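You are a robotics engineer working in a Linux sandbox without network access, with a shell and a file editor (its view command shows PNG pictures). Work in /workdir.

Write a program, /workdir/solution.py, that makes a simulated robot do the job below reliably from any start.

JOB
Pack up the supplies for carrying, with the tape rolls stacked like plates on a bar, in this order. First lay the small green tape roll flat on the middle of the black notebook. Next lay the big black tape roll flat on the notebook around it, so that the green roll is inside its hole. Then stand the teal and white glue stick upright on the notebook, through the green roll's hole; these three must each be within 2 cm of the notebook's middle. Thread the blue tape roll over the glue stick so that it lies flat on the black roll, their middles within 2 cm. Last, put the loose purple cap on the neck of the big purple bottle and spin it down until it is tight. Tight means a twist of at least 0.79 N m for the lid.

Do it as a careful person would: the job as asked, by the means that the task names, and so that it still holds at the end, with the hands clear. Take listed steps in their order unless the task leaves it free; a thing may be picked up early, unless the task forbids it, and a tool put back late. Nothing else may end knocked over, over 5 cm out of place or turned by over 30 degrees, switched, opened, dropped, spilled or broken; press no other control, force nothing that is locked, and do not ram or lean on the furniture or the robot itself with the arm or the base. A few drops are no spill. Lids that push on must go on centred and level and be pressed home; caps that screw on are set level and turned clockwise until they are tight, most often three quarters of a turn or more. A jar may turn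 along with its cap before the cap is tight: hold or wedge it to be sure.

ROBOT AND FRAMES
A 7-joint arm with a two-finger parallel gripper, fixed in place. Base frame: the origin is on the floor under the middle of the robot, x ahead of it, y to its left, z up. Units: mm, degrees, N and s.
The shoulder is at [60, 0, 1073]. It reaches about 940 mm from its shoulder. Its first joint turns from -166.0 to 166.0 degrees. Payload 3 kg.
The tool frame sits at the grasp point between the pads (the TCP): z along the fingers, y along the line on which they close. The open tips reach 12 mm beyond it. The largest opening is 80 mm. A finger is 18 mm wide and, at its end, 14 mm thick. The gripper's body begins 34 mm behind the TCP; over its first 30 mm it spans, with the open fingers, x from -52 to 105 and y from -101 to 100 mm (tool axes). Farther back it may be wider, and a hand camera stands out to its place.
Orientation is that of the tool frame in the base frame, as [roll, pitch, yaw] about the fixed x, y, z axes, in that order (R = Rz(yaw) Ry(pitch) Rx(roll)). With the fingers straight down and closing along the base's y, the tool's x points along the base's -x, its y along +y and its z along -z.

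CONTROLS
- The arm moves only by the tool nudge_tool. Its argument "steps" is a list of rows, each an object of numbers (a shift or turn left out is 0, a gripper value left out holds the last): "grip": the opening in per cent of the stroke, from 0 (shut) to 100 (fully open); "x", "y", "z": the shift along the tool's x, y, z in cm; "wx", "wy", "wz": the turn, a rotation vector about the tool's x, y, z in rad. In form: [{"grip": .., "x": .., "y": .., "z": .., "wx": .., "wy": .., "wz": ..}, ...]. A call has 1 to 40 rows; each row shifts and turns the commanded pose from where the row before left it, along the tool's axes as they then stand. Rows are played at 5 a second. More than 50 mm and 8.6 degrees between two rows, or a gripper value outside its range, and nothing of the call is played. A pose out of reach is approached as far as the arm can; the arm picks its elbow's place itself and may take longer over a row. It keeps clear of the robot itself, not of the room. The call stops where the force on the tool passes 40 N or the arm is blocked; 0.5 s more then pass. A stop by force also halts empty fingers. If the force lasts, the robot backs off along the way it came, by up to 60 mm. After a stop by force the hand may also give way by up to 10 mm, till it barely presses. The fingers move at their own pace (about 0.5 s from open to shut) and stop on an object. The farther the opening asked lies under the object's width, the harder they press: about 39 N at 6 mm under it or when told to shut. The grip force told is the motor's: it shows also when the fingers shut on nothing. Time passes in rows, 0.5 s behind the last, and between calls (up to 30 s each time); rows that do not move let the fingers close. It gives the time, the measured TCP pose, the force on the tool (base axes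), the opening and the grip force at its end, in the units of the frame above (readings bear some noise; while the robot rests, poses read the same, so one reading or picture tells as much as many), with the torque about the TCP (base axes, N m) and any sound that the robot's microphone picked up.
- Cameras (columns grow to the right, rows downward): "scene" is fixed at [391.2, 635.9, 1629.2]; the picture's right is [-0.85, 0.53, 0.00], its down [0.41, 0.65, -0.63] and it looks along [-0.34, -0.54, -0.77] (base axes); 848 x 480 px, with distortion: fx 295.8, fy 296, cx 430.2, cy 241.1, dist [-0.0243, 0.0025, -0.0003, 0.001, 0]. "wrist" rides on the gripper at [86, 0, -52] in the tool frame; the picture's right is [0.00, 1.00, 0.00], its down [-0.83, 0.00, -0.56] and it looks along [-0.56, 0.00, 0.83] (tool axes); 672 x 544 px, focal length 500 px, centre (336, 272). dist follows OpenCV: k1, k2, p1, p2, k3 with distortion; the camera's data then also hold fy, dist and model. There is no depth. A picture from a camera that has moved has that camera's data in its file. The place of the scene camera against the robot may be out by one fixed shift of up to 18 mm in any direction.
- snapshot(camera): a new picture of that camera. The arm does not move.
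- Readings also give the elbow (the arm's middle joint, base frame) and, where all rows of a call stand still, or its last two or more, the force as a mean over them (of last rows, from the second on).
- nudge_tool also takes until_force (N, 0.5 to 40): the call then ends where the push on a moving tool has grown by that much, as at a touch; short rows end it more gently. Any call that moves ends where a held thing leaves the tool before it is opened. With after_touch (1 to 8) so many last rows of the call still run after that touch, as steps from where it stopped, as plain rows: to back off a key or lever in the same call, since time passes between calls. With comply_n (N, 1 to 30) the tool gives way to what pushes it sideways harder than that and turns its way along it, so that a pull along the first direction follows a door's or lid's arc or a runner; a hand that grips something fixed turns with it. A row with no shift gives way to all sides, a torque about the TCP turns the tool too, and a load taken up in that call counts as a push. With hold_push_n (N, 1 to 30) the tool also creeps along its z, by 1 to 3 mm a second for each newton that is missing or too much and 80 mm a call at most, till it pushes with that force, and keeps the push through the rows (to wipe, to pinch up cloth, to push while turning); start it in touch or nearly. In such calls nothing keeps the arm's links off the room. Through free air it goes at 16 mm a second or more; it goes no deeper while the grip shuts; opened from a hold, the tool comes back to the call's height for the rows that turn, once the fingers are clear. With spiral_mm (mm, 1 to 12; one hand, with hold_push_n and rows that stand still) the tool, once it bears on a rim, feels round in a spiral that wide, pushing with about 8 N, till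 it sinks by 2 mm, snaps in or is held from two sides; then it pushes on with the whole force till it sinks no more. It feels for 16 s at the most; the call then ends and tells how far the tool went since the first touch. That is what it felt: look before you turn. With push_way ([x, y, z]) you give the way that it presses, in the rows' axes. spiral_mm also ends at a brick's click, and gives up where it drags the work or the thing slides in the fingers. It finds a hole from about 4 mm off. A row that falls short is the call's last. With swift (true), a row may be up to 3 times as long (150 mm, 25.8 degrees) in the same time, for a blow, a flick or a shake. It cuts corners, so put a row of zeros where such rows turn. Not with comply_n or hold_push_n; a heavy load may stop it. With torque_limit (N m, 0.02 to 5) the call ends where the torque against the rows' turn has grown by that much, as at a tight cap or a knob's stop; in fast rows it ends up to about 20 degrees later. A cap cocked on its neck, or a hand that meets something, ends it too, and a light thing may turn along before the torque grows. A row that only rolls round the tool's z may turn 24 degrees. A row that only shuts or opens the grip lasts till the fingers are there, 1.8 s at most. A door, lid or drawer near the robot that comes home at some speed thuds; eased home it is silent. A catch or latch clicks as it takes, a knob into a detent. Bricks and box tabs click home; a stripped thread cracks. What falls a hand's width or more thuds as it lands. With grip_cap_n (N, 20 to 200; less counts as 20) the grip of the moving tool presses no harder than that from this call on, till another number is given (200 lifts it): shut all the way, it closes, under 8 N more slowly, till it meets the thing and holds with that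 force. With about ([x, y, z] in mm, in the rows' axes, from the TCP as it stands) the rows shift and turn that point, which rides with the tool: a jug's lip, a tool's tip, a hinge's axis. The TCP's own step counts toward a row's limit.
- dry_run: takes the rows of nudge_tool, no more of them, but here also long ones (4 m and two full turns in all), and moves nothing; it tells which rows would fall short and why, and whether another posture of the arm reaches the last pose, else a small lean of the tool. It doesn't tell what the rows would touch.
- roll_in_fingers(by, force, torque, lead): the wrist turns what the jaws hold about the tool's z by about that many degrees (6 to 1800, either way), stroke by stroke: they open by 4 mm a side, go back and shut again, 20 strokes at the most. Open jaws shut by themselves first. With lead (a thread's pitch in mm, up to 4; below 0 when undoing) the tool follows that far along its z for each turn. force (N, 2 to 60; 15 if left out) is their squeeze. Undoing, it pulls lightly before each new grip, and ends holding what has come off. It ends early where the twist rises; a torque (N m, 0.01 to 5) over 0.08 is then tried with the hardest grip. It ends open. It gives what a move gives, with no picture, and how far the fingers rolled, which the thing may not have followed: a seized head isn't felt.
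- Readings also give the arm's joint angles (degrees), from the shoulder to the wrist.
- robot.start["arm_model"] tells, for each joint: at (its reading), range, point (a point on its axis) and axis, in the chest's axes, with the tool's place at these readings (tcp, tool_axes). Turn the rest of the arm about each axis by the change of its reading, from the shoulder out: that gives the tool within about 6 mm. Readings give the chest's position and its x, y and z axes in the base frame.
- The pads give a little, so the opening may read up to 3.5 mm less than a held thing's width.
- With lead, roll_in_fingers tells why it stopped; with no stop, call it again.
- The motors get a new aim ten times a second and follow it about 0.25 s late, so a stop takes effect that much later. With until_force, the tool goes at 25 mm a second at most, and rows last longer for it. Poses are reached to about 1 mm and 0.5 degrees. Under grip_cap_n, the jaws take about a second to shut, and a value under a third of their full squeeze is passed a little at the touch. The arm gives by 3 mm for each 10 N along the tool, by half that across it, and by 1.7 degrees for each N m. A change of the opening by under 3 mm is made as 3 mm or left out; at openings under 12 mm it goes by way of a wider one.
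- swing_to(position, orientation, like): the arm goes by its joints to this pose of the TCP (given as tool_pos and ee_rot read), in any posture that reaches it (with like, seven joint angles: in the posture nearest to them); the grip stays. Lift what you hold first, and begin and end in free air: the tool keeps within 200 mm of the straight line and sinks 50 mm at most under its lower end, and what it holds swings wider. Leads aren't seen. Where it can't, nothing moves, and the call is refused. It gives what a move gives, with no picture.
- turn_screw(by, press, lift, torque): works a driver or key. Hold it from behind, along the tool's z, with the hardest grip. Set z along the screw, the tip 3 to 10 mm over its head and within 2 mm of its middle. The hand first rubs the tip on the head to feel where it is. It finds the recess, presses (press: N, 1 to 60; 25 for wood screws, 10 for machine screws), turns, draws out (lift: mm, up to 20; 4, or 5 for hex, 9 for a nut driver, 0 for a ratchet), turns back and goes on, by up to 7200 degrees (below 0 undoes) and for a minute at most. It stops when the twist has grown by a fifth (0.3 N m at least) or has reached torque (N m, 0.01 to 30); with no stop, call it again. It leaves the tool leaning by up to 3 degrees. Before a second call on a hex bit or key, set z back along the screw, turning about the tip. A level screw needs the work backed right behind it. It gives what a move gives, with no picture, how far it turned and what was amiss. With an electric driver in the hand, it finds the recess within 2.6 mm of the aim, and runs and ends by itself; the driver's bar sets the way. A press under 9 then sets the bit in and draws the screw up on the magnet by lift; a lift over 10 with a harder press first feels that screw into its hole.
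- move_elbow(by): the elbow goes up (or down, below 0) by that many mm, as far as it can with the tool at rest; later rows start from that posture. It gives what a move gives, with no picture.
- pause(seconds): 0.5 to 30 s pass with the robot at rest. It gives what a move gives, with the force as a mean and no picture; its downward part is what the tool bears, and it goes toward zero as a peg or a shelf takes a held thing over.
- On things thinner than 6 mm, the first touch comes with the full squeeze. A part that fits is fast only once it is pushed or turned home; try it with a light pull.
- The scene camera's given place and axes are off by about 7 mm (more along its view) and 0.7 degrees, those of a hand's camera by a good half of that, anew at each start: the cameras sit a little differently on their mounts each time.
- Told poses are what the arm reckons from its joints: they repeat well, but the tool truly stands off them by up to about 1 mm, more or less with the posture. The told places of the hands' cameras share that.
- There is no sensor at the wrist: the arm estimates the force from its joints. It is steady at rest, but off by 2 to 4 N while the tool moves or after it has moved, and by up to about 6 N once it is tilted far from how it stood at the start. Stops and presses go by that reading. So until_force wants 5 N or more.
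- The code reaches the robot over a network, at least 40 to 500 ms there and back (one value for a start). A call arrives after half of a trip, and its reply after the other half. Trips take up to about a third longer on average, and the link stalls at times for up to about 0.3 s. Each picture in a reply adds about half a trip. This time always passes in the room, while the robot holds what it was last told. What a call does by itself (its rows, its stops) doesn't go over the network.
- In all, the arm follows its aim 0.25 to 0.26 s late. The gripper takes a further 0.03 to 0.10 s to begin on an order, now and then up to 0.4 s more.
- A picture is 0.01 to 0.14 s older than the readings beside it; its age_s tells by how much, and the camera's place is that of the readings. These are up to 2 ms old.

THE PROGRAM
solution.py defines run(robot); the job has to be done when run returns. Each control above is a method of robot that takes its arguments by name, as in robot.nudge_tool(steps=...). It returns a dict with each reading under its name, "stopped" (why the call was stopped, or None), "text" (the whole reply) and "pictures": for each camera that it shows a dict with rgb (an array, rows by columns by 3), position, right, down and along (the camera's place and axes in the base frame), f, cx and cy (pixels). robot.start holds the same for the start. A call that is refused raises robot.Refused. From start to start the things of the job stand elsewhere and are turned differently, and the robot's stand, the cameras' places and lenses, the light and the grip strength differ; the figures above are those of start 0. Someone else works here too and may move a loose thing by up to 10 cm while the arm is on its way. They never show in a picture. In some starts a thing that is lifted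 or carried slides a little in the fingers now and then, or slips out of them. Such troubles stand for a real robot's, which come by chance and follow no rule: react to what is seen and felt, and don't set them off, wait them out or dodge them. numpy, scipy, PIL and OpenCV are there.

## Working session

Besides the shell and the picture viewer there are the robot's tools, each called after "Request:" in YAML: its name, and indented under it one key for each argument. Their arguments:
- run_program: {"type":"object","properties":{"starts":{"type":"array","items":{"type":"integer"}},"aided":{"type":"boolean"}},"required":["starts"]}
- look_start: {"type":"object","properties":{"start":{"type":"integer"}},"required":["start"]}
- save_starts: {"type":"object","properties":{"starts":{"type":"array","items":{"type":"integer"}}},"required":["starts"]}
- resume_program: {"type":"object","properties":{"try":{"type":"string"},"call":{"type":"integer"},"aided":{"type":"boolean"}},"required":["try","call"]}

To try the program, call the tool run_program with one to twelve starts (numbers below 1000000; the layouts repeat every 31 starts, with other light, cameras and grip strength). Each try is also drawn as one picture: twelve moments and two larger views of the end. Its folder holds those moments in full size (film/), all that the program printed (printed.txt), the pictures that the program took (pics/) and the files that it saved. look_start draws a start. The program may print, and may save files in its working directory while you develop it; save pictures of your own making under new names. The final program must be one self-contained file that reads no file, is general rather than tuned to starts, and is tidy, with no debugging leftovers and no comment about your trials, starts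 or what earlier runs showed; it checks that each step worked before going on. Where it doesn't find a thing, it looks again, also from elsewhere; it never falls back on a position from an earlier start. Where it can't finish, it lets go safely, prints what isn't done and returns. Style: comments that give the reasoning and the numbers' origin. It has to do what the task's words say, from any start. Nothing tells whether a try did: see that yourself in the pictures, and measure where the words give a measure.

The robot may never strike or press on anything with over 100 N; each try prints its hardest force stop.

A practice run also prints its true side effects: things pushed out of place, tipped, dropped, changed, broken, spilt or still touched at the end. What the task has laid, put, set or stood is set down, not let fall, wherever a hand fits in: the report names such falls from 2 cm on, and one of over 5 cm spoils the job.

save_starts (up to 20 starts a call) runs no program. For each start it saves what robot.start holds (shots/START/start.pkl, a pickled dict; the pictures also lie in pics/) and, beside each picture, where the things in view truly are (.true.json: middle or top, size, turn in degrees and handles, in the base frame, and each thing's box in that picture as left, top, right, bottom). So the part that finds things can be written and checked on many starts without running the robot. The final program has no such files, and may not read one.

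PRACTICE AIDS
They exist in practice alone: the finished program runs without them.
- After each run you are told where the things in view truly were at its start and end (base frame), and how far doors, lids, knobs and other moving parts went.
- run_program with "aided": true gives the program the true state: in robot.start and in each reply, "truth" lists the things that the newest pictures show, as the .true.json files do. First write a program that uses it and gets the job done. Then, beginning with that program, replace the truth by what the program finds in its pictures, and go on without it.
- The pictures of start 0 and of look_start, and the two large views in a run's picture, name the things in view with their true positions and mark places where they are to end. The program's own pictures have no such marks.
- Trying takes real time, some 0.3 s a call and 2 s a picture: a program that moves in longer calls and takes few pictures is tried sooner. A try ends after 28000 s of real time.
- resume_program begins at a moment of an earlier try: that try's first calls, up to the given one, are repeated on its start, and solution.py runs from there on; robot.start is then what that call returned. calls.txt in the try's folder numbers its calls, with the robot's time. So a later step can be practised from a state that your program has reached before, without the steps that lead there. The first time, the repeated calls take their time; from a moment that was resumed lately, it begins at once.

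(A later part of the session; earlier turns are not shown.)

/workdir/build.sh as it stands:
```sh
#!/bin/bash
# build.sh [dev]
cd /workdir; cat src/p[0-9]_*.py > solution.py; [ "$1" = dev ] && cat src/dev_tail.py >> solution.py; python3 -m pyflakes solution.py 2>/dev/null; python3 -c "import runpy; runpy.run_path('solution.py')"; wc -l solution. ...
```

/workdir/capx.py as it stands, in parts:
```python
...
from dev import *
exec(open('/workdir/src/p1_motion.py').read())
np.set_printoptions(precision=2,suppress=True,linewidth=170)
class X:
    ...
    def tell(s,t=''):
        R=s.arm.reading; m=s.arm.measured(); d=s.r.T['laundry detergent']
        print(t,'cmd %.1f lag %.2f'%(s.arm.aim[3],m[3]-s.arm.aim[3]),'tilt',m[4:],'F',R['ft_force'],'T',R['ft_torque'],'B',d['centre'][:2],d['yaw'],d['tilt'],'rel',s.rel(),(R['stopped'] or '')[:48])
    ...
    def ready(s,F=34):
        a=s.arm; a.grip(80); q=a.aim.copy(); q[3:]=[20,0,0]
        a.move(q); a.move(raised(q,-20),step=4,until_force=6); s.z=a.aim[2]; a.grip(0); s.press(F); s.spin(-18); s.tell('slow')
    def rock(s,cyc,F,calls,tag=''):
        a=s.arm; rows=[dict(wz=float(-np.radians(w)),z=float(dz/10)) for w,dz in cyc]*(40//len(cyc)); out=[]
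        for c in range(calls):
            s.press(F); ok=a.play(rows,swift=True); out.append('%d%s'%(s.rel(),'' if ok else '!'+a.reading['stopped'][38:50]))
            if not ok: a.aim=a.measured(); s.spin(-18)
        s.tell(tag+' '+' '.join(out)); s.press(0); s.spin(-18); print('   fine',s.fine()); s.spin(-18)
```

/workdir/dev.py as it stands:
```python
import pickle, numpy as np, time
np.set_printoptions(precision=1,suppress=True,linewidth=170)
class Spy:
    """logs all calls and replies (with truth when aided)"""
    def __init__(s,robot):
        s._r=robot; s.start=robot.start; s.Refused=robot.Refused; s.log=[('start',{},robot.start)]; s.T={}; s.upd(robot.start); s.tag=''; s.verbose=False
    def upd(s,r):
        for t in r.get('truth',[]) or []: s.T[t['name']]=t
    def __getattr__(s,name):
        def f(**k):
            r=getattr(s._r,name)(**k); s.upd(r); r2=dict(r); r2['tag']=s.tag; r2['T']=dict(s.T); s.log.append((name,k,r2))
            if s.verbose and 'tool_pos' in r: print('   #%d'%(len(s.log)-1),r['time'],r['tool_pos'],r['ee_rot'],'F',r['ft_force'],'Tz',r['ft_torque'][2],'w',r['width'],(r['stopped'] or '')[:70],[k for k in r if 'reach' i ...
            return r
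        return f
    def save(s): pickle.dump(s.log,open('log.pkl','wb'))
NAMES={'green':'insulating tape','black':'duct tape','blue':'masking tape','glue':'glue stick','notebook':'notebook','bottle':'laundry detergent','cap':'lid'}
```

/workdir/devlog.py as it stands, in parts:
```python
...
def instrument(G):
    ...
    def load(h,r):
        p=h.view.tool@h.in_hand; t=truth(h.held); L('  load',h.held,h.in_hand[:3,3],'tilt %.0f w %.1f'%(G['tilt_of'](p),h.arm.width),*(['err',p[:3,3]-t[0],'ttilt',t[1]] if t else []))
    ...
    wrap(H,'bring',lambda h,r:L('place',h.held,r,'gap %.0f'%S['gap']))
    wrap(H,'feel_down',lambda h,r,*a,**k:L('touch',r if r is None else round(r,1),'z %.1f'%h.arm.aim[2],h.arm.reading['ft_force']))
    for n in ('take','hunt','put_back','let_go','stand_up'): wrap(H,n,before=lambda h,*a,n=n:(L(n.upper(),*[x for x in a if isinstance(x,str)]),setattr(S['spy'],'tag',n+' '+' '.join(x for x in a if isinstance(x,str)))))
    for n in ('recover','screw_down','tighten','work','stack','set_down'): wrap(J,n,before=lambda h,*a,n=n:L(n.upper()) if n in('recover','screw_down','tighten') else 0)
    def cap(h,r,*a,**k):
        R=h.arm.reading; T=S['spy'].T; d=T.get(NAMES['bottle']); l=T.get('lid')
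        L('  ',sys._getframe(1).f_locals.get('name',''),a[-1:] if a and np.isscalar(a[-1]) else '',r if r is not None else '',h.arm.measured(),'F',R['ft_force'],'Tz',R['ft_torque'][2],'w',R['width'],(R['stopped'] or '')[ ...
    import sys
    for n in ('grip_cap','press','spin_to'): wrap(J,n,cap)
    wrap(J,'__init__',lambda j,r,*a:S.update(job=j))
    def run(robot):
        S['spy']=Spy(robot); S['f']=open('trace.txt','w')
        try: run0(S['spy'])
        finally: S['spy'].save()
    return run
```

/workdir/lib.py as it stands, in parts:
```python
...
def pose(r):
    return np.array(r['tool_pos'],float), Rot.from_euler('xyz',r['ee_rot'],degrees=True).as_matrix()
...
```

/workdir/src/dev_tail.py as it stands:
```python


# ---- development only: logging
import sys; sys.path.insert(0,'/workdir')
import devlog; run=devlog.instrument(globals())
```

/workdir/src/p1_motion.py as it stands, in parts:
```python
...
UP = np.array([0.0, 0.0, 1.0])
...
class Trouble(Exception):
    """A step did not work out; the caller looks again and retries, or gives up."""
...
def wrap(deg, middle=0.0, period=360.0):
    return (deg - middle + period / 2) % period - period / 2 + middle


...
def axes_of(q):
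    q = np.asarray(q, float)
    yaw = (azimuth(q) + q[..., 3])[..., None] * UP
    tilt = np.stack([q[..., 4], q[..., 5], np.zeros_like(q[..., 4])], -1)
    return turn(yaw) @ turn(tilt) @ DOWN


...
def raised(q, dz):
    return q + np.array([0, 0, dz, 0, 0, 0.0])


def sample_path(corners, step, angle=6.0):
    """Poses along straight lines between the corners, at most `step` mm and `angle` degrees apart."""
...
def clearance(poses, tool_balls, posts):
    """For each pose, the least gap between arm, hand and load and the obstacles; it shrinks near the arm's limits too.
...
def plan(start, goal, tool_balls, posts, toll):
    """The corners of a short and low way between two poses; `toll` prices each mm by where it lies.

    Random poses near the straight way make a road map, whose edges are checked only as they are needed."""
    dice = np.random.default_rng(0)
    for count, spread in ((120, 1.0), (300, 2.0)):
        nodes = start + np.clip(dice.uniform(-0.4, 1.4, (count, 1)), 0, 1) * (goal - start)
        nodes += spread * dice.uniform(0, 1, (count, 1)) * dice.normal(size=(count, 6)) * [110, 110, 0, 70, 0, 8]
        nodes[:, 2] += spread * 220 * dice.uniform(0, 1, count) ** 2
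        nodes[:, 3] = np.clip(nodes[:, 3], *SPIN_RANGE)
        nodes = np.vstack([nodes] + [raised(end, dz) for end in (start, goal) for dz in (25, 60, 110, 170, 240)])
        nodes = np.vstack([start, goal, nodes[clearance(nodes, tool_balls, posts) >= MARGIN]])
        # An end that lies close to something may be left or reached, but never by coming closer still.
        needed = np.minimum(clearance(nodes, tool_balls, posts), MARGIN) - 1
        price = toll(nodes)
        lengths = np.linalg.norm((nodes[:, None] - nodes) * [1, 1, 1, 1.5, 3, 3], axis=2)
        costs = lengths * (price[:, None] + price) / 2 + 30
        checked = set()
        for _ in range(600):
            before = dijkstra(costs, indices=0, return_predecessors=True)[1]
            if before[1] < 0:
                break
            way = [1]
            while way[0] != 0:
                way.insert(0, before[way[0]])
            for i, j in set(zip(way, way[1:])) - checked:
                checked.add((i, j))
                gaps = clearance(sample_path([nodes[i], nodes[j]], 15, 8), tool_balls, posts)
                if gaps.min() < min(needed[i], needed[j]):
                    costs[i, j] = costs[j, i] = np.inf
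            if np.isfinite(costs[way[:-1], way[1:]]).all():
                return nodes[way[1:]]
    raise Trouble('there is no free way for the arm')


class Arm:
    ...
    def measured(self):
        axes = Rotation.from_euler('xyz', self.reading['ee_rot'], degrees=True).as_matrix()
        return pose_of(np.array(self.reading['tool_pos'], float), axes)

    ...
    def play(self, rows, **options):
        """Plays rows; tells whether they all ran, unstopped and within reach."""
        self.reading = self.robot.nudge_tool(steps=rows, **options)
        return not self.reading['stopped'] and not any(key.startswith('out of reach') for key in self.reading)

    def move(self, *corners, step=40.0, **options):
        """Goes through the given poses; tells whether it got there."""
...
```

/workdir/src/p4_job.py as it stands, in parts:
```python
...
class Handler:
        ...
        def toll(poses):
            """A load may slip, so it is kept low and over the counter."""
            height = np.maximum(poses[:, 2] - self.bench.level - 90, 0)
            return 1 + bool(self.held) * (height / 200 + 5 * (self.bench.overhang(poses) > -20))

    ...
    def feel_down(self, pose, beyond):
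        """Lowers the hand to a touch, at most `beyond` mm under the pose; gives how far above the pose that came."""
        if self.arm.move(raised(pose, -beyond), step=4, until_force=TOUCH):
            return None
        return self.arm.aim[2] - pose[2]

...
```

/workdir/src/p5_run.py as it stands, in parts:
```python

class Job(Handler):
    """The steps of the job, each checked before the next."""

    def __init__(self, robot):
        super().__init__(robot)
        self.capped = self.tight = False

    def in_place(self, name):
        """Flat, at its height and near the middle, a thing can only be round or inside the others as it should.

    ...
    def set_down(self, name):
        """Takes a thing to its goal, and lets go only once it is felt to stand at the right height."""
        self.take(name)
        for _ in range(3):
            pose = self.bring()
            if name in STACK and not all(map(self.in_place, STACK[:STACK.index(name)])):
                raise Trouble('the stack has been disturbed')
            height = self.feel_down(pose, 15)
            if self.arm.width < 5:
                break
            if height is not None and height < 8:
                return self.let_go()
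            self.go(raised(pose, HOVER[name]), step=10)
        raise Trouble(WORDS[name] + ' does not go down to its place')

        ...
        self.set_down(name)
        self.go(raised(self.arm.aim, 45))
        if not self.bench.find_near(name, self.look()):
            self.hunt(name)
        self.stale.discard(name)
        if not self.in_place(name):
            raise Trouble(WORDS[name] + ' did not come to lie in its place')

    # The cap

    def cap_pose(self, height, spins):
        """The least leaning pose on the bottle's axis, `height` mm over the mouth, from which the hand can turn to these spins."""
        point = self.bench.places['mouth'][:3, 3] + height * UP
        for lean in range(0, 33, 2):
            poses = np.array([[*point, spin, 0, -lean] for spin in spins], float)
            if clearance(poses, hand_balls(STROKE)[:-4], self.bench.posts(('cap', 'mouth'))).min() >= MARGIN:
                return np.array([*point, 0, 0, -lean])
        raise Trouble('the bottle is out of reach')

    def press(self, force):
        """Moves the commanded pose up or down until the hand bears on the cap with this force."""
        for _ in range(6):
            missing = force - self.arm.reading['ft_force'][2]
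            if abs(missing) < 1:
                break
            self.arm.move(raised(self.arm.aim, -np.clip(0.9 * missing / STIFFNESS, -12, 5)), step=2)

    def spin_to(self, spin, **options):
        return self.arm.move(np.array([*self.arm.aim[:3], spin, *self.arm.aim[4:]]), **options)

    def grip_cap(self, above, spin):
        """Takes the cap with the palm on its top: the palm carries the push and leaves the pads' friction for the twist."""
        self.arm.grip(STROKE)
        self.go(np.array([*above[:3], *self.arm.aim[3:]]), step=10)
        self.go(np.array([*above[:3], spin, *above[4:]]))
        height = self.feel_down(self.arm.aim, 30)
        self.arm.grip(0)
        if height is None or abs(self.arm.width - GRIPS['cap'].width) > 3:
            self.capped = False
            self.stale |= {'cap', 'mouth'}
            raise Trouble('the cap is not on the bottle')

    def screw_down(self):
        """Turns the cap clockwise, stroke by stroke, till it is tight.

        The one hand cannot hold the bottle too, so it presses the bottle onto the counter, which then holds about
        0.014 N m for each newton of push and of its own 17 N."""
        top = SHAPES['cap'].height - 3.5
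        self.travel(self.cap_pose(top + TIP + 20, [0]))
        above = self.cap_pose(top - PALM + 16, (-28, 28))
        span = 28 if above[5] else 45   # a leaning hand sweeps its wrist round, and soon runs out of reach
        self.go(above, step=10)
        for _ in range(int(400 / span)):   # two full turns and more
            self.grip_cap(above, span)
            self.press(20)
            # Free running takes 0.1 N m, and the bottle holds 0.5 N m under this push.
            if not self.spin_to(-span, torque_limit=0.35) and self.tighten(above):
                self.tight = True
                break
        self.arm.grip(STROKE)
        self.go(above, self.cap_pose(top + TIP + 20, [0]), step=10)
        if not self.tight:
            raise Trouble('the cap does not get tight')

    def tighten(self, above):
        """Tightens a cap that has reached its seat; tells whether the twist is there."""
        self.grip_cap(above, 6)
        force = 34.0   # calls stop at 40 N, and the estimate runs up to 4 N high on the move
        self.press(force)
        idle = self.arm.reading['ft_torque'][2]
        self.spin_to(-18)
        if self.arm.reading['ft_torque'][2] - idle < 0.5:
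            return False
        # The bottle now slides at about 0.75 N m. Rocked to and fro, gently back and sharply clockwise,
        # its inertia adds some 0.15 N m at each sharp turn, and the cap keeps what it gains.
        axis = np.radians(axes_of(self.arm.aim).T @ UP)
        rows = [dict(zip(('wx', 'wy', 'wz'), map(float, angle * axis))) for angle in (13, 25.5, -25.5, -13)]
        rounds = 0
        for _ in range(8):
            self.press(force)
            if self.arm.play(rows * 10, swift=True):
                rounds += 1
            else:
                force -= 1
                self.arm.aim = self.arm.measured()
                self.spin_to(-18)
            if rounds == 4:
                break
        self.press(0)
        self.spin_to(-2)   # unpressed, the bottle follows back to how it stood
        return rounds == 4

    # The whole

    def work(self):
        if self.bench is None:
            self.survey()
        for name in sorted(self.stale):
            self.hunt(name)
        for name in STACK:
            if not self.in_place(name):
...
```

```bash
cd /workdir && cat > solution.py <<'E'
exec(open('/workdir/capx.py').read())
def run(robot):
    x=X(robot); x.ready(33)
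    x.rock([(25.5,0),(-25.5,0),(0,0)],32,5,'V6')
    x.rock([(25.5,0),(-25.5,0),(0,0)],32,5,'V6')
    x.rock([(13,0),(25.5,0),(-25.5,0),(-13,0)],32,5,'V1')
    x.rock([(13,0),(25.5,0),(-25.5,0),(-13,0)],32,5,'V1')
E
```

```text
(no output)
```

Request:
resume_program:
  try: "runs/008_start6"
  call: 15
  aided: true

```text
start 6: the program ran to its end; ended at 362 s after 146 calls; force stops 0; side effects: laundry detergent/cap is still touched; picture: runs/034_start6/film.png
truly, at the start (base frame, mm): insulating tape middle [260.0, 397.0, 919.0], turned -143.0 degrees; notebook middle [509.0, 368.0, 916.0], turned 45.0 degrees; duct tape middle [808.0, 97.0, 934.0], turned 58.0 degrees; glue stick middle [473.0, 185.0, 958.0], turned 127.0 degrees; masking tape middle [605.0, 133.0, 922.0], turned -135.0 degrees; laundry detergent middle [363.0, 499.0, 1051.0], turned -150.0 degrees; lid middle [177.0, 573.0, 930.0], turned 45.0 degrees
truly, at the end (base frame, mm): insulating tape middle [260.0, 397.0, 919.0], turned -143.0 degrees; notebook middle [509.0, 368.0, 916.0], turned 45.0 degrees; duct tape middle [808.0, 97.0, 934.0], turned 58.0 degrees; glue stick middle [473.0, 185.0, 958.0], turned 127.0 degrees; masking tape middle [605.0, 133.0, 922.0], turned -135.0 degrees; laundry detergent middle [362.0, 499.0, 1051.0], turned -154.0 degrees; lid middle [362.0, 499.0, 1177.0], turned 177.0 degrees; tape measure middle [481.0, 608.0, 943.0], turned 115.0 degrees; door key middle [369.0, 697.0, 911.0], turned 75.0 degrees; pencil middle [622.0, 453.0, 914.0], turned 127.0 degrees; marker pen middle [665.0, 509.0, 919.0], turned 142.0 degrees
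slow cmd -18.0 lag 1.35 tilt [ 0.  -0.9] F [0.8, -1.2, 32.0] T [-0.07, 0.0, 0.82] B [361.0, 500.0] -160.0 0 rel 20.0 
V6 22 23 25 26 26 cmd -18.0 lag 0.83 tilt [-0. -1.] F [-1.8, -0.7, 29.2] T [-0.15, 0.0, 0.52] B [361.0, 500.0] -155.0 0 rel 26.0 
   fine 25.875
V6 27 27 27 28 28 cmd -18.0 lag 1.01 tilt [ 0.  -0.9] F [-1.1, 0.9, 31.4] T [-0.33, 0.0, 0.53] B [361.0, 500.0] -153.0 0 rel 28.0 
   fine 27.625
V1 27 28 28 28 28 cmd -18.0 lag 0.88 tilt [-0.1 -0.9] F [2.6, 0.3, 31.0] T [-0.26, 0.29, 0.53] B [362.0, 499.0] -153.0 0 rel 28.0 
   fine 28.875
V1 29 30 29 29 29 cmd -18.0 lag 0.87 tilt [-0.1 -0.8] F [-0.9, -0.9, 35.2] T [-0.29, 0.24, 0.49] B [361.0, 499.0] -153.0 0 rel 29.0 
   fine 29.25
```

```bash
cd /workdir && sed -n '230,258p' runs/027_start6/calls.txt | tr '\n' ';' | sed 's/ s nudge_tool//g'; echo; sed -n '26,50p' runs/034_start6/calls.txt | tr '\n' ';'| sed 's/ s nudge_tool//g'; python3 - <<'E'
import pickle
L=pickle.load(open('/workdir/runs/027_start6/log.pkl','rb'))
for i in range(232,259):
    n,k,r=L[i]; T=r['T']; print(i,len(k['steps']),{a:round(b,3) for a,b in k['steps'][min(1,len(k['steps'])-1)].items() if abs(b)>5e-4},r['tool_pos'],r['ee_rot'],r['ft_force'],r['ft_torque'][2],r['width'],T['laundry detergent']['yaw'],T['lid']['yaw'],(r['stopped'] or '')[:60])
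E
```

```text
230 366.3;231 367.3;232 369.1;233 370.2;234 371.2;235 372.4;236 373.4;237 374.8;238 376.2;239 377.4;240 378.4;241 379.4;242 380.4;243 389.4;244 390.5;245 391.5;246 400.5;247 401.5;248 402.5;249 411.5;250 412.5;251 421.6;252 423.4;253 424.8;254 426.0;255 427.0;256 428.0;257 429.1;258 430.5;
26 55.0;27 63.9;28 64.9;29 65.9;30 74.8;31 75.8;32 76.8;33 85.7;34 86.7;35 95.6;36 96.6;37 105.5;38 107.1;39 108.3;40 109.5;41 110.5;42 111.6;43 112.6;44 113.6;45 114.6;46 115.6;47 116.6;48 117.6;49 118.7;50 119.7;232 5 {'wz': 0.085} [364.3, 498.9, 1162.2] [-179.9, 0.8, -138.6] [-1.4, -0.9, 31.8] 0.68 56.7 -163.0 123.0 
233 1 {'z': 0.06} [364.3, 498.9, 1162.2] [-179.9, 0.8, -138.6] [-1.5, -1.3, 32.0] 0.62 56.7 -163.0 123.0 
234 1 {'z': 0.055} [364.3, 498.9, 1162.2] [-180.0, 0.8, -138.7] [1.0, 0.3, 34.1] 0.64 56.7 -163.0 123.0 
235 40 {'wz': -0.445} [364.1, 499.1, 1162.2] [-179.9, 0.8, -135.5] [-2.3, -0.9, 2.4] 0.1 56.7 -161.0 126.0 stopped in row 2: the force on the tool passed its limit at 
236 1 {'wx': 0.001, 'wz': 0.067} [365.0, 499.5, 1162.5] [180.0, 0.8, -138.8] [1.4, 0.5, 3.9] 0.26 56.7 -164.0 123.0 
237 3 {'x': 0.002, 'z': 0.167} [365.0, 499.5, 1162.4] [180.0, 0.9, -138.8] [0.4, -0.4, 13.2] 0.24 56.7 -165.0 123.0 
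238 3 {'x': 0.002, 'z': 0.167} [365.0, 499.5, 1162.4] [180.0, 0.9, -138.8] [0.4, -0.8, 22.3] 0.26 56.7 -165.0 123.0 
239 2 {'x': 0.002, 'z': 0.146} [365.1, 499.5, 1162.4] [-179.9, 1.0, -138.8] [0.8, -0.9, 27.2] 0.32 56.7 -165.0 123.0 
240 1 {'x': 0.002, 'z': 0.158} [365.1, 499.5, 1162.4] [-179.9, 1.1, -138.7] [0.2, -1.4, 29.4] 0.35 56.7 -165.0 123.0 
241 1 {'x': 0.001, 'z': 0.098} [365.1, 499.6, 1162.4] [-179.9, 1.1, -138.6] [0.1, -1.5, 31.4] 0.34 56.7 -165.0 123.0 
242 1 {'x': 0.001, 'z': 0.044} [365.2, 499.6, 1162.4] [-179.9, 1.2, -138.6] [0.4, -1.6, 32.8] 0.37 56.7 -165.0 123.0 
243 40 {'wz': -0.445} [365.3, 499.5, 1162.4] [-179.9, 1.3, -138.7] [1.6, -0.3, 30.2] 0.54 56.7 -163.0 122.0 
244 1 {'x': 0.001, 'z': 0.076} [365.3, 499.5, 1162.4] [-179.9, 1.3, -138.7] [1.5, -1.0, 30.7] 0.54 56.7 -163.0 122.0 
245 1 {'x': 0.001, 'z': 0.063} [365.3, 499.5, 1162.4] [-179.9, 1.3, -138.7] [2.2, -0.7, 32.4] 0.54 56.7 -163.0 122.0 
246 40 {'wz': -0.445} [364.8, 500.5, 1162.1] [-179.9, 1.3, -138.5] [0.5, -1.1, 34.5] 0.32 56.7 -163.0 122.0 
247 1 {'x': -0.001, 'z': -0.041} [364.8, 500.5, 1162.1] [-179.9, 1.3, -138.5] [0.3, -1.1, 34.8] 0.36 56.7 -163.0 122.0 
248 1 {'x': -0.001, 'z': -0.049} [364.8, 500.4, 1162.1] [-179.9, 1.3, -138.5] [1.6, 1.4, 32.6] 0.38 56.7 -163.0 122.0 
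249 40 {'wz': -0.445} [365.4, 500.0, 1162.1] [-179.9, 1.3, -138.5] [0.4, -0.7, 32.0] 0.54 56.7 -162.0 122.0 
250 1 {'z': 0.027} [365.4, 500.1, 1162.1] [-179.9, 1.3, -138.5] [0.0, -1.3, 32.3] 0.53 56.7 -162.0 122.0 
251 40 {'wz': -0.445} [364.6, 501.0, 1162.3] [-179.9, 1.3, -138.5] [-0.2, 0.4, 32.5] 0.36 56.7 -162.0 121.0 
252 5 {'x': -0.002, 'z': -0.177} [364.5, 500.9, 1162.3] [-179.9, 1.1, -138.5] [1.1, 1.5, 18.0] 0.32 56.7 -162.0 121.0 
253 3 {'x': -0.002, 'z': -0.164} [364.5, 500.7, 1162.4] [180.0, 1.0, -138.7] [1.4, 2.3, 8.8] 0.27 56.7 -162.0 121.0 
254 2 {'x': -0.002, 'z': -0.12} [364.6, 500.4, 1162.2] [180.0, 0.9, -139.0] [1.7, 3.8, 2.8] 0.09 56.7 -162.0 121.0 
255 1 {'x': -0.001, 'z': -0.076} [364.6, 500.4, 1162.2] [-180.0, 0.9, -139.1] [1.9, 3.9, 2.6] 0.05 56.7 -162.0 121.0 
256 1 {'x': -0.001, 'z': -0.071} [364.7, 500.2, 1162.2] [-180.0, 0.9, -139.1] [1.9, 3.9, 1.1] 0.06 56.7 -163.0 121.0 
257 1 {'z': -0.03} [364.7, 500.1, 1162.2] [-180.0, 0.9, -139.1] [1.7, 3.7, 0.9] 0.03 56.7 -163.0 121.0 
258 3 {'wx': -0.001, 'wz': -0.093} [364.8, 500.0, 1162.2] [180.0, 0.8, -123.6] [1.9, 0.6, 1.4] -0.01 56.5 -147.0 136.0 
```

```bash
cd /workdir && cat > solution.py <<'E'
exec(open('/workdir/capx.py').read())
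def run(robot):
    x=X(robot); a=x.arm; q=a.aim.copy(); c=np.array(x.r.T['laundry detergent']['centre']); l=np.array(x.r.T['lid']['centre']); print(c,l,q)
    q[:2]+=(c-l)[:2]; q[2]=1225
    for off in ((3,0),(0,-4),(-2,2),(0,1.2),(-1.2,0),(0,5.5)):
        a.move(q+[*off,0,0,0,0]); a.move(raised(a.aim,-20),step=4,until_force=6); print(off,a.aim[:3],x.r.T['lid']['centre'])
        if a.aim[2]>1208:
            t=a.reading['time']; a.play([{}]*3,hold_push_n=8,spiral_mm=6,push_way=[0,0,1]); a.aim=a.measured(); x.tell('spiral'); R=a.reading
            print('   ',round(R['time']-t,1),R['tool_pos'],x.r.T['lid']['centre'],x.r.T['lid']['tilt'],R['stopped'],{k:v for k,v in R.items() if k not in x.r.start and k!='mean force'})
        a.move(np.r_[a.aim[:2],q[2:]],step=5); print('  up',x.r.T['lid']['centre'],x.r.T['laundry detergent']['centre'])
        if x.r.T['laundry detergent']['centre'][2]>1053: break
E
```

```text
(no output)
```

Request:
resume_program:
  try: "runs/008_start6"
  call: 6
  aided: true

```text
start 6: the program ran to its end; ended at 96 s after 24 calls; force stops 0; side effects: laundry detergent/cap is still touched; picture: runs/035_start6/film.png
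truly, at the start (base frame, mm): insulating tape middle [260.0, 397.0, 919.0], turned -143.0 degrees; notebook middle [509.0, 368.0, 916.0], turned 45.0 degrees; duct tape middle [808.0, 97.0, 934.0], turned 58.0 degrees; glue stick middle [473.0, 185.0, 958.0], turned 127.0 degrees; masking tape middle [605.0, 133.0, 922.0], turned -135.0 degrees; laundry detergent middle [363.0, 499.0, 1051.0], turned -150.0 degrees; lid middle [177.0, 573.0, 930.0], turned 45.0 degrees
truly, at the end (base frame, mm): insulating tape middle [260.0, 397.0, 919.0], turned -143.0 degrees; notebook middle [509.0, 368.0, 916.0], turned 45.0 degrees; duct tape middle [808.0, 97.0, 934.0], turned 58.0 degrees; glue stick middle [473.0, 185.0, 958.0], turned 127.0 degrees; masking tape middle [605.0, 133.0, 922.0], turned -135.0 degrees; laundry detergent middle [364.0, 500.0, 1051.0], turned -150.0 degrees; lid middle [364.0, 500.0, 1226.0], turned 85.0 degrees; tape measure middle [481.0, 608.0, 943.0], turned 115.0 degrees; pencil middle [622.0, 453.0, 914.0], turned 127.0 degrees; marker pen middle [665.0, 509.0, 919.0], turned 142.0 degrees
truly, parts that move: tool drawer slides from 0 (shut) to 420 (open) mm: 0 at the start, 0 to 0 on the way, 0 at the end; tape drawer slides from 0 (shut) to 420 (open) mm: 0 at the start, 0 to 0 on the way, 0 at the end
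363.0, 499.0, 1051.0]
(-2, 2) [ 361.1  500.2 1211.3] [361.0, 500.0, 1213.0]
spiral cmd 59.3 lag 0.00 tilt [0.1 0.1] F [0.2, -0.4, 2.5] T [-0.01, 0.09, 0.09] B [364.0, 501.0] -150.0 0 rel 125.0 stopped in row 3: it sank and bears again, or is
    7.8 [364.5, 500.2, 1177.8] [364.0, 501.0, 1179.0] 0 stopped in row 3: it sank and bears again, or is held from two sides; the commanded pose is now the measured one {'the tool went since the first touch': [3.7, 0.2, -33.5], 'stopped in row 3': 'it sank and bears again, or is held from two sides; the commanded pose is now the measured one'}
  up [365.0, 501.0, 1226.0] [364.0, 501.0, 1051.0]
(0, 1.2) [ 363.6  500.4 1211.4] [363.0, 501.0, 1213.0]
spiral cmd 59.3 lag 0.00 tilt [ 0.1 -0. ] F [0.1, 0.1, 2.0] T [-0.14, 0.0, 0.17] B [364.0, 500.0] -150.0 0 rel 125.0 stopped in row 3: it sank and bears again, or is
    5.2 [364.6, 500.4, 1177.9] [364.0, 500.0, 1179.0] 0 stopped in row 3: it sank and bears again, or is held from two sides; the commanded pose is now the measured one {'the tool went since the first touch': [1.2, -0.1, -33.2], 'stopped in row 3': 'it sank and bears again, or is held from two sides; the commanded pose is now the measured one'}
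  up [364.0, 500.0, 1226.0] [364.0, 500.0, 1051.0]
(-1.2, 0) [ 361.9  497.9 1211.3] [361.0, 498.0, 1213.0]
spiral cmd 59.3 lag 0.00 tilt [ 0.1 -0. ] F [-1.7, 0.0, 0.8] T [-0.13, -0.14, 0.12] B [364.0, 501.0] -150.0 0 rel 125.0 stopped in row 3: it sank and bears again, or is
    7.2 [364.1, 500.2, 1177.8] [364.0, 501.0, 1179.0] 0 stopped in row 3: it sank and bears again, or is held from two sides; the commanded pose is now the measured one {'the tool went since the first touch': [2.6, 2.3, -33.3], 'stopped in row 3': 'it sank and bears again, or is held from two sides; the commanded pose is now the measured one'}
  up [364.0, 501.0, 1226.0] [364.0, 501.0, 1051.0]
(0, 5.5) [ 363.2  503.9 1211.2] [363.0, 504.0, 1213.0]
spiral cmd 59.4 lag 0.00 tilt [ 0.  -0.1] F [0.1, 0.5, 0.5] T [-0.05, 0.07, 0.18] B [364.0, 500.0] -150.0 0 rel 125.0 stopped in row 3: it sank and bears again, or is
    8.1 [364.4, 500.2, 1177.7] [364.0, 500.0, 1179.0] 0 stopped in row 3: it sank and bears again, or is held from two sides; the commanded pose is now the measured one {'the tool went since the first touch': [1.1, -3.7, -33.4], 'stopped in row 3': 'it sank and bears again, or is held from two sides; the commanded pose is now the measured one'}
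  up [364.0, 500.0, 1226.0] [364.0, 500.0, 1051.0]
```

```bash
cd /workdir && cat > replay.py <<'E'
import pickle,glob,sys,numpy as np
sys.path.insert(0,'/workdir')
np.set_printoptions(precision=1,suppress=True,linewidth=170)
class Stop(Exception): pass
class Fake:
    class Refused(Exception): pass
    def __init__(s,run,until=10**9):
        s.L=pickle.load(open(run+'/log.pkl','rb')); s.start=s.L[0][2]; s.i=0; s.until=until
    def __getattr__(s,name):
        def f(**k):
            if s.i>=s.until or s.i+1>=len(s.L): raise Stop()
            n,kk,r=s.L[s.i+1]
            if n!=name:
                if name=='swing_to': raise s.Refused()
                raise Stop('diverged at %d: %s vs %s'%(s.i+1,name,n))
            s.i+=1; return r
        return f
def load(run=None):
    G={}; src=open(run+'/solution.py').read().split('# ---- development only')[0] if run else ''.join(open(f).read() for f in sorted(glob.glob('/workdir/src/p[0-9]_*.py')))
    exec(src,G); return G
def upto(G,run,until):
    """replays the run; gives the job as it stands when it makes call until+1"""
    r=Fake(run,until); S={}; i0=G['Job'].__init__
    def init(j,rb): i0(j,rb); S['job']=j
    G['Job'].__init__=init
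    try: G['run'](r)
    except Stop as e: print('stopped',r.i,e)
    G['Job'].__init__=i0
    return S['job'],r
E
ls runs/027_start6; cat > t12.py <<'E'
from replay import *
G=load(); P=G['plan']; last=[]
def plan(*a):
    try: return P(*a)
    except G['Trouble']: pickle.dump(a[:4],open('plan_fail.pkl','wb')); raise
G['plan']=plan
j,r=upto(G,'runs/027_start6',119)
s,g,b,p=pickle.load(open('plan_fail.pkl','rb')); print(s,g,G['clearance'](np.array([s,g]),b,p),[G['clearance'](G['raised'](s,d),b,p) for d in (10,25,60,110,170)],[G['clearance'](G['raised'](g,d),b,p) for d in (10,25,60,110,170)])
E
time python3 t12.py
```

```text
calls.txt
film
film.png
log.pkl
pics
printed.txt
solution.py
trace.txt
Trouble: there is no free way for the arm
stopped 119 
[ 552.3  340.3 1067.3   25.4    0.3    0.1] [ 177.9  570.8 1034.6   17.7    0.     0. ] [35.9 42.8] [array([45.9]), array([75.6]), array([80.9]), array([100.]), array([100.])] [array([42.8]), array([42.8]), array([42.8]), array([60.6]), array([90.9])]
real	0m23.495s
user	0m24.176s
sys	0m1.016s
```

```bash
cd /workdir && python3 - <<'E'
s=open('src/p1_motion.py').read()
old=s[s.index("        price = toll(nodes)\n"):s.index("    raise Trouble('there is no free way")]
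new='''        price = toll(nodes)
        lengths = np.linalg.norm((nodes[:, None] - nodes) * [1, 1, 1, 1.5, 3, 3], axis=2)
        linked = lengths <= np.sort(lengths, 1)[:, min(20, len(nodes) - 1), None]
        linked[:2] = linked[-10:] = True
        first, second = np.nonzero(np.triu(linked | linked.T, 1))
        free = clearance((nodes[first] + nodes[second]) / 2, tool_balls, posts) >= np.minimum(needed[first], needed[second])
        costs = np.full(lengths.shape, np.inf)
        costs[first[free], second[free]] = 30 + (lengths * (price[:, None] + price) / 2)[first[free], second[free]]
        costs, checked = np.minimum(costs, costs.T), set()
        while (before := dijkstra(costs, indices=0, return_predecessors=True)[1])[1] >= 0:
            way = [1]
            while way[0] != 0:
                way.insert(0, before[way[0]])
            for i, j in set(zip(way, way[1:])) - checked:
                checked.add((i, j))
                gaps = clearance(sample_path([nodes[i], nodes[j]], 15, 8), tool_balls, posts)
                if gaps.min() < min(needed[i], needed[j]):
                    costs[i, j] = costs[j, i] = np.inf
            if np.isfinite(costs[way[:-1], way[1:]]).all():
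                return nodes[way[1:]]
'''
s=s.replace(old,new)
s=s.replace("Random poses near the straight way make a road map, whose edges are checked only as they are needed.","Random poses near the straight way make a road map, whose edges are checked in full only as they are needed.")
open('src/p1_motion.py','w').write(s)
E
cat > t12.py <<'E'
from replay import *
import time
G=load()
s,g,b,p=pickle.load(open('plan_fail.pkl','rb')); t=time.time(); print(len(p)); print(G['plan'](s,g,b,p,lambda n:np.ones(len(n))),time.time()-t)
g2=s+[50,0,0,0,0,0]; t=time.time(); print(G['plan'](s,g2,b,p,lambda n:np.ones(len(n))),time.time()-t)
E
python3 t12.py
```

```text
38
[[ 355.3  310.8 1222.7   43.3    0.2   -2.7]
 [ 177.9  570.8 1144.6   17.7    0.     0. ]
 [ 177.9  570.8 1034.6   17.7    0.     0. ]] 0.20963692665100098
[[ 602.3  340.3 1067.3   25.4    0.3    0.1]] 0.16448497772216797
```

```bash
cd /workdir && python3 - <<'E'
s=open('src/p1_motion.py').read()
s=s.replace("nodes = np.vstack([nodes] + [raised(end, dz) for end in (start, goal) for dz in (25, 60, 110, 170, 240)])","nodes = np.vstack([raised(end, dz) for end in (start, goal) for dz in (25, 60, 110, 170, 240)] + [nodes])")
s=s.replace("        linked[:2] = linked[-10:] = True\n","        linked[:12] = True   # the ends and the poses above them\n")
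open('src/p1_motion.py','w').write(s)

s=open('src/p5_run.py').read()
s=s.replace('''            height = self.feel_down(pose, 15)
            if self.arm.width < 5:
''','''            height = self.feel_down(pose, 15)
            if name == 'cap' and height is not None and height > 20:
                height = self.feel_round(pose)
            if self.arm.width < 5:
''')
s=s.replace('''    # The cap

''','''    # The cap

    def feel_round(self, pose):
        """The cap has just 1 mm of play on the neck, so from the rim it is felt home; gives its height over the pose."""
        self.arm.play([{}] * 3, hold_push_n=8, spiral_mm=6, push_way=(axes_of(pose).T @ -UP).tolist())
        self.arm.aim = self.arm.measured()
        return self.arm.aim[2] - pose[2]

''')
old=s[s.index("    def spin_to("):s.index("    def grip_cap(")]
s=s.replace(old,'''    def spin_to(self, above, spin, **options):
        return self.arm.move(np.array([*above[:2], self.arm.aim[2], spin, *above[4:]]), **options)

''')
s=s.replace("self.spin_to(-span, torque_limit=0.35)","self.spin_to(above, -span, torque_limit=0.35)")
old=s[s.index("        self.grip_cap(above, 6)\n"):s.index("    # The whole")]
s=s.replace(old,'''        self.grip_cap(above, 6)
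        force = 32.5   # calls stop at 40 N, and the estimate runs up to 6 N high in swift rows
        self.press(force)
        self.spin_to(above, -18)
        if self.arm.reading['ft_torque'][2] < 0.5:
            return False
        # The bottle now slides at about 0.7 N m. It is rocked: back from rest, and at once sharply clockwise.
        # Its inertia adds to the twist at each sharp turn, and the cap keeps what it gains, up to 1 N m or so.
        axis = np.radians(axes_of(self.arm.aim).T @ UP)
        rows = [dict(zip(('wx', 'wy', 'wz'), map(float, angle * axis))) for angle in (25.5, -25.5, 0)]
        rounds = 0
        for _ in range(2 * ROUNDS):
            self.press(force)
            if self.arm.play(rows * 13, swift=True):
                rounds += 1
            else:
                force -= 1
                self.arm.aim = self.arm.measured()
                self.spin_to(above, -18)
            if rounds == ROUNDS:
                break
        self.press(0)
        self.spin_to(above, -6)   # unpressed, the bottle follows back to how it stood
        return rounds == ROUNDS

''')
s=s.replace("\nclass Job(Handler):","\nROUNDS = 10   # of rocking the bottle; the cap's gain levels off after about so many\n\n\nclass Job(Handler):",1)
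open('src/p5_run.py','w').write(s)
s=open('devlog.py').read()
s=s.replace("for n in ('grip_cap','press','spin_to'): wrap(J,n,cap)","for n in ('grip_cap','press','spin_to','feel_round'): wrap(J,n,cap)")
s=s.replace("""L('  ',sys._getframe(1).f_locals.get('name',''),a[-1:] if a and np.isscalar(a[-1]) else '',r if r is not None else '',h.arm.measured(),'F',R['ft_force'],'Tz',R['ft_torque'][2],'w',R['width'],(R['stopped'] or '')[:50],*(['B',d['centre'],d['yaw'],d['tilt'],'lid',l['centre'],l['tilt'],'rel',(d['yaw']-l['yaw'])%360] if d and l else []))""",
"""L('  cap',sys._getframe(1).f_locals.get('name',''),h.arm.measured(),'F',R['ft_force'],'Tz',R['ft_torque'][2],'w',R['width'],*(['B',d['centre'][:2],d['yaw'],d['tilt'],'lid',l['centre'][2],l['tilt'],'rel',(d['yaw']-l['yaw'])%360] if d and l else []),(R['stopped'] or '')[:50])""")
open('devlog.py','w').write(s)
E
./build.sh dev
cat > score.py <<'E'
"""score.py runs... : one line per run from log/trace (aided) """
import sys,pickle,glob,re,numpy as np
for d in sys.argv[1:]:
    try: t=open(d+'/trace.txt').read()
    except: print(d,'no trace'); continue
    rels=[float(x) for x in re.findall(r'cap (?:grip_cap|press|spin_to).* rel ([\d.]+)',t)]
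    past=(rels[-1]-rels[0]-240+180)%360-180 if rels else None
    tr=re.findall(r'^ *(\d+) .*TROUBLE in (.*)',t,re.M)
    print(d,'past seat',past,'|',open(d+'/printed.txt').read().strip().split('\n')[-1][:80],'|',[(a,b[:60]) for a,b in tr])
E
```

```text
1166 solution.py
```

Request:
run_program:
  starts: [0,1,3,19,13,4]
  aided: true

```text
start 0: the program ran to its end; ended at 407 s after 222 calls; force stops 0; side effects: none; picture: runs/036_start0/film.png
truly, at the start (base frame, mm): insulating tape middle [561.0, 507.0, 919.0], turned 53.0 degrees; notebook middle [494.0, 353.0, 916.0], turned 45.0 degrees; duct tape middle [720.0, 127.0, 934.0], turned -78.0 degrees; glue stick middle [837.0, 267.0, 958.0], turned 46.0 degrees; masking tape middle [889.0, 30.0, 922.0], turned -123.0 degrees; laundry detergent middle [342.0, 543.0, 1051.0], turned -14.0 degrees
truly, at the end (base frame, mm): insulating tape middle [493.0, 352.0, 932.0], turned 124.0 degrees; notebook middle [494.0, 353.0, 916.0], turned 45.0 degrees; duct tape middle [495.0, 353.0, 947.0], turned -56.0 degrees; glue stick middle [493.0, 353.0, 971.0], turned 70.0 degrees; masking tape middle [485.0, 355.0, 983.0], turned -77.0 degrees; laundry detergent middle [343.0, 546.0, 1051.0], turned -15.0 degrees; lid middle [343.0, 546.0, 1177.0], turned -123.0 degrees; tape measure middle [552.0, 679.0, 943.0], turned 115.0 degrees
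truly, parts that move: kettle switch turns from 0 (shut) to 14 (open) degrees: 0 at the start, 0 to 0 on the way, 0 at the end; tool drawer slides from 0 (shut) to 420 (open) mm: 0 at the start, 0 to 0 on the way, 0 at the end
Done.

start 1: the program ran to its end; ended at 519 s after 314 calls; force stops 3, the hardest at 40 N; side effects: none; picture: runs/036_start1/film.png
truly, at the start (base frame, mm): insulating tape middle [168.0, 478.0, 919.0], turned -134.0 degrees; notebook middle [463.0, 357.0, 916.0], turned 149.0 degrees; duct tape middle [769.0, 321.0, 934.0], turned 165.0 degrees; glue stick middle [526.0, 195.0, 958.0], turned -96.0 degrees; masking tape middle [817.0, 30.0, 922.0], turned -175.0 degrees; laundry detergent middle [349.0, 572.0, 1051.0], turned -51.0 degrees
truly, at the end (base frame, mm): notebook middle [463.0, 357.0, 916.0], turned 149.0 degrees; duct tape middle [466.0, 357.0, 947.0], turned -162.0 degrees; glue stick middle [462.0, 357.0, 971.0], turned -69.0 degrees; masking tape middle [466.0, 350.0, 983.0], turned -111.0 degrees; laundry detergent middle [348.0, 573.0, 1051.0], turned -77.0 degrees; lid middle [348.0, 573.0, 1177.0], turned 70.0 degrees; tape measure middle [481.0, 608.0, 943.0], turned 115.0 degrees; pencil middle [622.0, 453.0, 914.0], turned 127.0 degrees; marker pen middle [665.0, 509.0, 919.0], turned 142.0 degrees
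truly, parts that move: tool drawer slides from 0 (shut) to 420 (open) mm: 0 at the start, 0 to 0 on the way, 0 at the end; kettle lid turns from 0 (shut) to 82 (open) degrees: -0 at the start, -0 to -0 on the way, -0 at the end; kettle switch turns from 0 (shut) to 14 (open) degrees: 0 at the start, 0 to 0 on the way, 0 at the end
Trouble: stopped in row 5: the held thing left the tool; the commanded pose is now the measured one
Trouble: the glue stick slid in the fingers
Trouble: stopped in row 14: the held thing left the tool; the commanded pose is now the measured one
Done.

start 3: the program ran to its end; ended at 458 s after 216 calls; force stops 0; side effects: none; picture: runs/036_start3/film.png
truly, at the start (base frame, mm): insulating tape middle [209.0, 462.0, 919.0], turned 56.0 degrees; notebook middle [400.0, 374.0, 916.0], turned 23.0 degrees; duct tape middle [700.0, 345.0, 934.0], turned -47.0 degrees; glue stick middle [725.0, 211.0, 958.0], turned -64.0 degrees; masking tape middle [609.0, 100.0, 922.0], turned -122.0 degrees; laundry detergent middle [293.0, 627.0, 1051.0], turned -27.0 degrees
truly, at the end (base frame, mm): notebook middle [400.0, 374.0, 916.0], turned 23.0 degrees; duct tape middle [403.0, 376.0, 947.0], turned -21.0 degrees; glue stick middle [405.0, 373.0, 971.0], turned -39.0 degrees; masking tape middle [410.0, 364.0, 983.0], turned -87.0 degrees; laundry detergent middle [294.0, 627.0, 1051.0], turned -25.0 degrees; lid middle [294.0, 627.0, 1177.0], turned -168.0 degrees; tape measure middle [446.0, 644.0, 943.0], turned 115.0 degrees
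truly, parts that move: tool drawer slides from 0 (shut) to 420 (open) mm: 0 at the start, 0 to 0 on the way, 0 at the end; tape drawer slides from 0 (shut) to 420 (open) mm: 0 at the start, 0 to 0 on the way, 0 at the end
Trouble: stopped in row 3: the held thing left the tool; the commanded pose is now the measured one
Done.

start 19: the program ran to its end; ended at 725 s after 488 calls; force stops 15, the hardest at 40 N; side effects: none; picture: runs/036_start19/film.png
truly, at the start (base frame, mm): insulating tape middle [274.0, 514.0, 919.0], turned -124.0 degrees; notebook middle [571.0, 346.0, 916.0], turned 30.0 degrees; duct tape middle [855.0, 363.0, 934.0], turned -149.0 degrees; glue stick middle [430.0, 290.0, 958.0], turned -68.0 degrees; masking tape middle [750.0, 63.0, 922.0], turned -36.0 degrees; laundry detergent middle [238.0, 745.0, 1051.0], turned -34.0 degrees
truly, at the end (base frame, mm): notebook middle [571.0, 346.0, 916.0], turned 29.0 degrees; duct tape middle [574.0, 350.0, 947.0], turned -112.0 degrees; glue stick middle [575.0, 349.0, 971.0], turned -68.0 degrees; masking tape middle [577.0, 339.0, 983.0], turned -9.0 degrees; laundry detergent middle [236.0, 738.0, 1051.0], turned -81.0 degrees; lid middle [236.0, 738.0, 1177.0], turned 97.0 degrees; door key middle [404.0, 732.0, 911.0], turned 75.0 degrees; microfibre cloth middle [311.0, 980.0, 911.0], its own corners [[328.0, 783.0, 912.0], [497.0, 980.0, 911.0], [300.0, 1158.0, 911.0], [130.0, 961.0, 911.0]], 100% lying open; tape measure middle [516.0, 644.0, 943.0], turned 115.0 degrees
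truly, parts that move: tool drawer slides from 0 (shut) to 420 (open) mm: 0 at the start, 0 to 0 on the way, 0 at the end; kettle lid turns from 0 (shut) to 82 (open) degrees: -0 at the start, -0 to -0 on the way, -0 at the end; kettle switch turns from 0 (shut) to 14 (open) degrees: 0 at the start, 0 to 0 on the way, 0 at the end; spare socket switch turns from -10 (shut) to 10 (open) degrees: -10 at the start, -10 to -10 on the way, -10 at the end; tape drawer slides from 0 (shut) to 420 (open) mm: 0 at the start, 0 to 0 on the way, 0 at the end
Trouble: the black tape roll does not go down to its place
Done.

start 13: the program ran to its end; ended at 436 s after 244 calls; force stops 1, the hardest at 40 N; side effects: none; picture: runs/036_start13/film.png
truly, at the start (base frame, mm): insulating tape middle [228.0, 512.0, 919.0], turned 19.0 degrees; notebook middle [465.0, 397.0, 916.0], turned 76.0 degrees; duct tape middle [735.0, 254.0, 934.0], turned -137.0 degrees; glue stick middle [571.0, 223.0, 958.0], turned 41.0 degrees; masking tape middle [792.0, 25.0, 922.0], turned -20.0 degrees; laundry detergent middle [320.0, 687.0, 1051.0], turned 126.0 degrees
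truly, at the end (base frame, mm): notebook middle [465.0, 397.0, 916.0], turned 76.0 degrees; laundry detergent middle [318.0, 684.0, 1051.0], turned 123.0 degrees; lid middle [318.0, 684.0, 1177.0], turned 166.0 degrees; tape measure middle [481.0, 679.0, 943.0], turned 115.0 degrees
truly, parts that move: tool drawer slides from 0 (shut) to 420 (open) mm: 0 at the start, 0 to 0 on the way, 0 at the end; kettle switch turns from 0 (shut) to 14 (open) degrees: 0 at the start, 0 to 0 on the way, 0 at the end; kettle lid turns from 0 (shut) to 82 (open) degrees: -0 at the start, -0 to -0 on the way, -0 at the end
Done.

start 4: the program ran to its end; ended at 527 s after 332 calls; force stops 0; side effects: none; picture: runs/036_start4/film.png
truly, at the start (base frame, mm): insulating tape middle [338.0, 213.0, 919.0], turned 38.0 degrees; notebook middle [545.0, 191.0, 916.0], turned 45.0 degrees; duct tape middle [678.0, 32.0, 934.0], turned 40.0 degrees; glue stick middle [409.0, 85.0, 958.0], turned 34.0 degrees; masking tape middle [731.0, -157.0, 922.0], turned 86.0 degrees; laundry detergent middle [569.0, 527.0, 1051.0], turned 123.0 degrees; lid middle [212.0, 396.0, 930.0], turned 45.0 degrees
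truly, at the end (base frame, mm): notebook middle [545.0, 191.0, 916.0], turned 45.0 degrees; duct tape middle [549.0, 190.0, 947.0], turned 152.0 degrees; glue stick middle [547.0, 190.0, 971.0], turned 48.0 degrees; masking tape middle [555.0, 195.0, 983.0], turned -136.0 degrees; laundry detergent middle [564.0, 522.0, 1051.0], turned -16.0 degrees; lid middle [564.0, 522.0, 1177.0], turned -29.0 degrees; tape measure middle [510.0, 431.0, 943.0], turned 125.0 degrees; torch middle [757.0, 686.0, 1490.0], turned -45.0 degrees; door key middle [404.0, 520.0, 911.0], turned 75.0 degrees; kitchen roll middle [608.0, 848.0, 1025.0], turned 45.0 degrees; marker pen middle [700.0, 332.0, 919.0], turned 142.0 degrees; key dish middle [750.0, 693.0, 922.0], turned 45.0 degrees; tissue box middle [622.0, 820.0, 1504.0], turned -45.0 degrees; pencil middle [658.0, 276.0, 914.0], turned 127.0 degrees; ruler middle [813.0, 389.0, 911.0], turned 133.0 degrees; pen pot middle [891.0, 580.0, 959.0], turned 45.0 degrees
truly, parts that move: tool drawer slides from 0 (shut) to 420 (open) mm: 0 at the start, 0 to 0 on the way, 0 at the end; kettle switch turns from 0 (shut) to 14 (open) degrees: 0 at the start, 0 to 0 on the way, 0 at the end; tape drawer slides from 0 (shut) to 420 (open) mm: 0 at the start, 0 to 0 on the way, 0 at the end
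Done.
```

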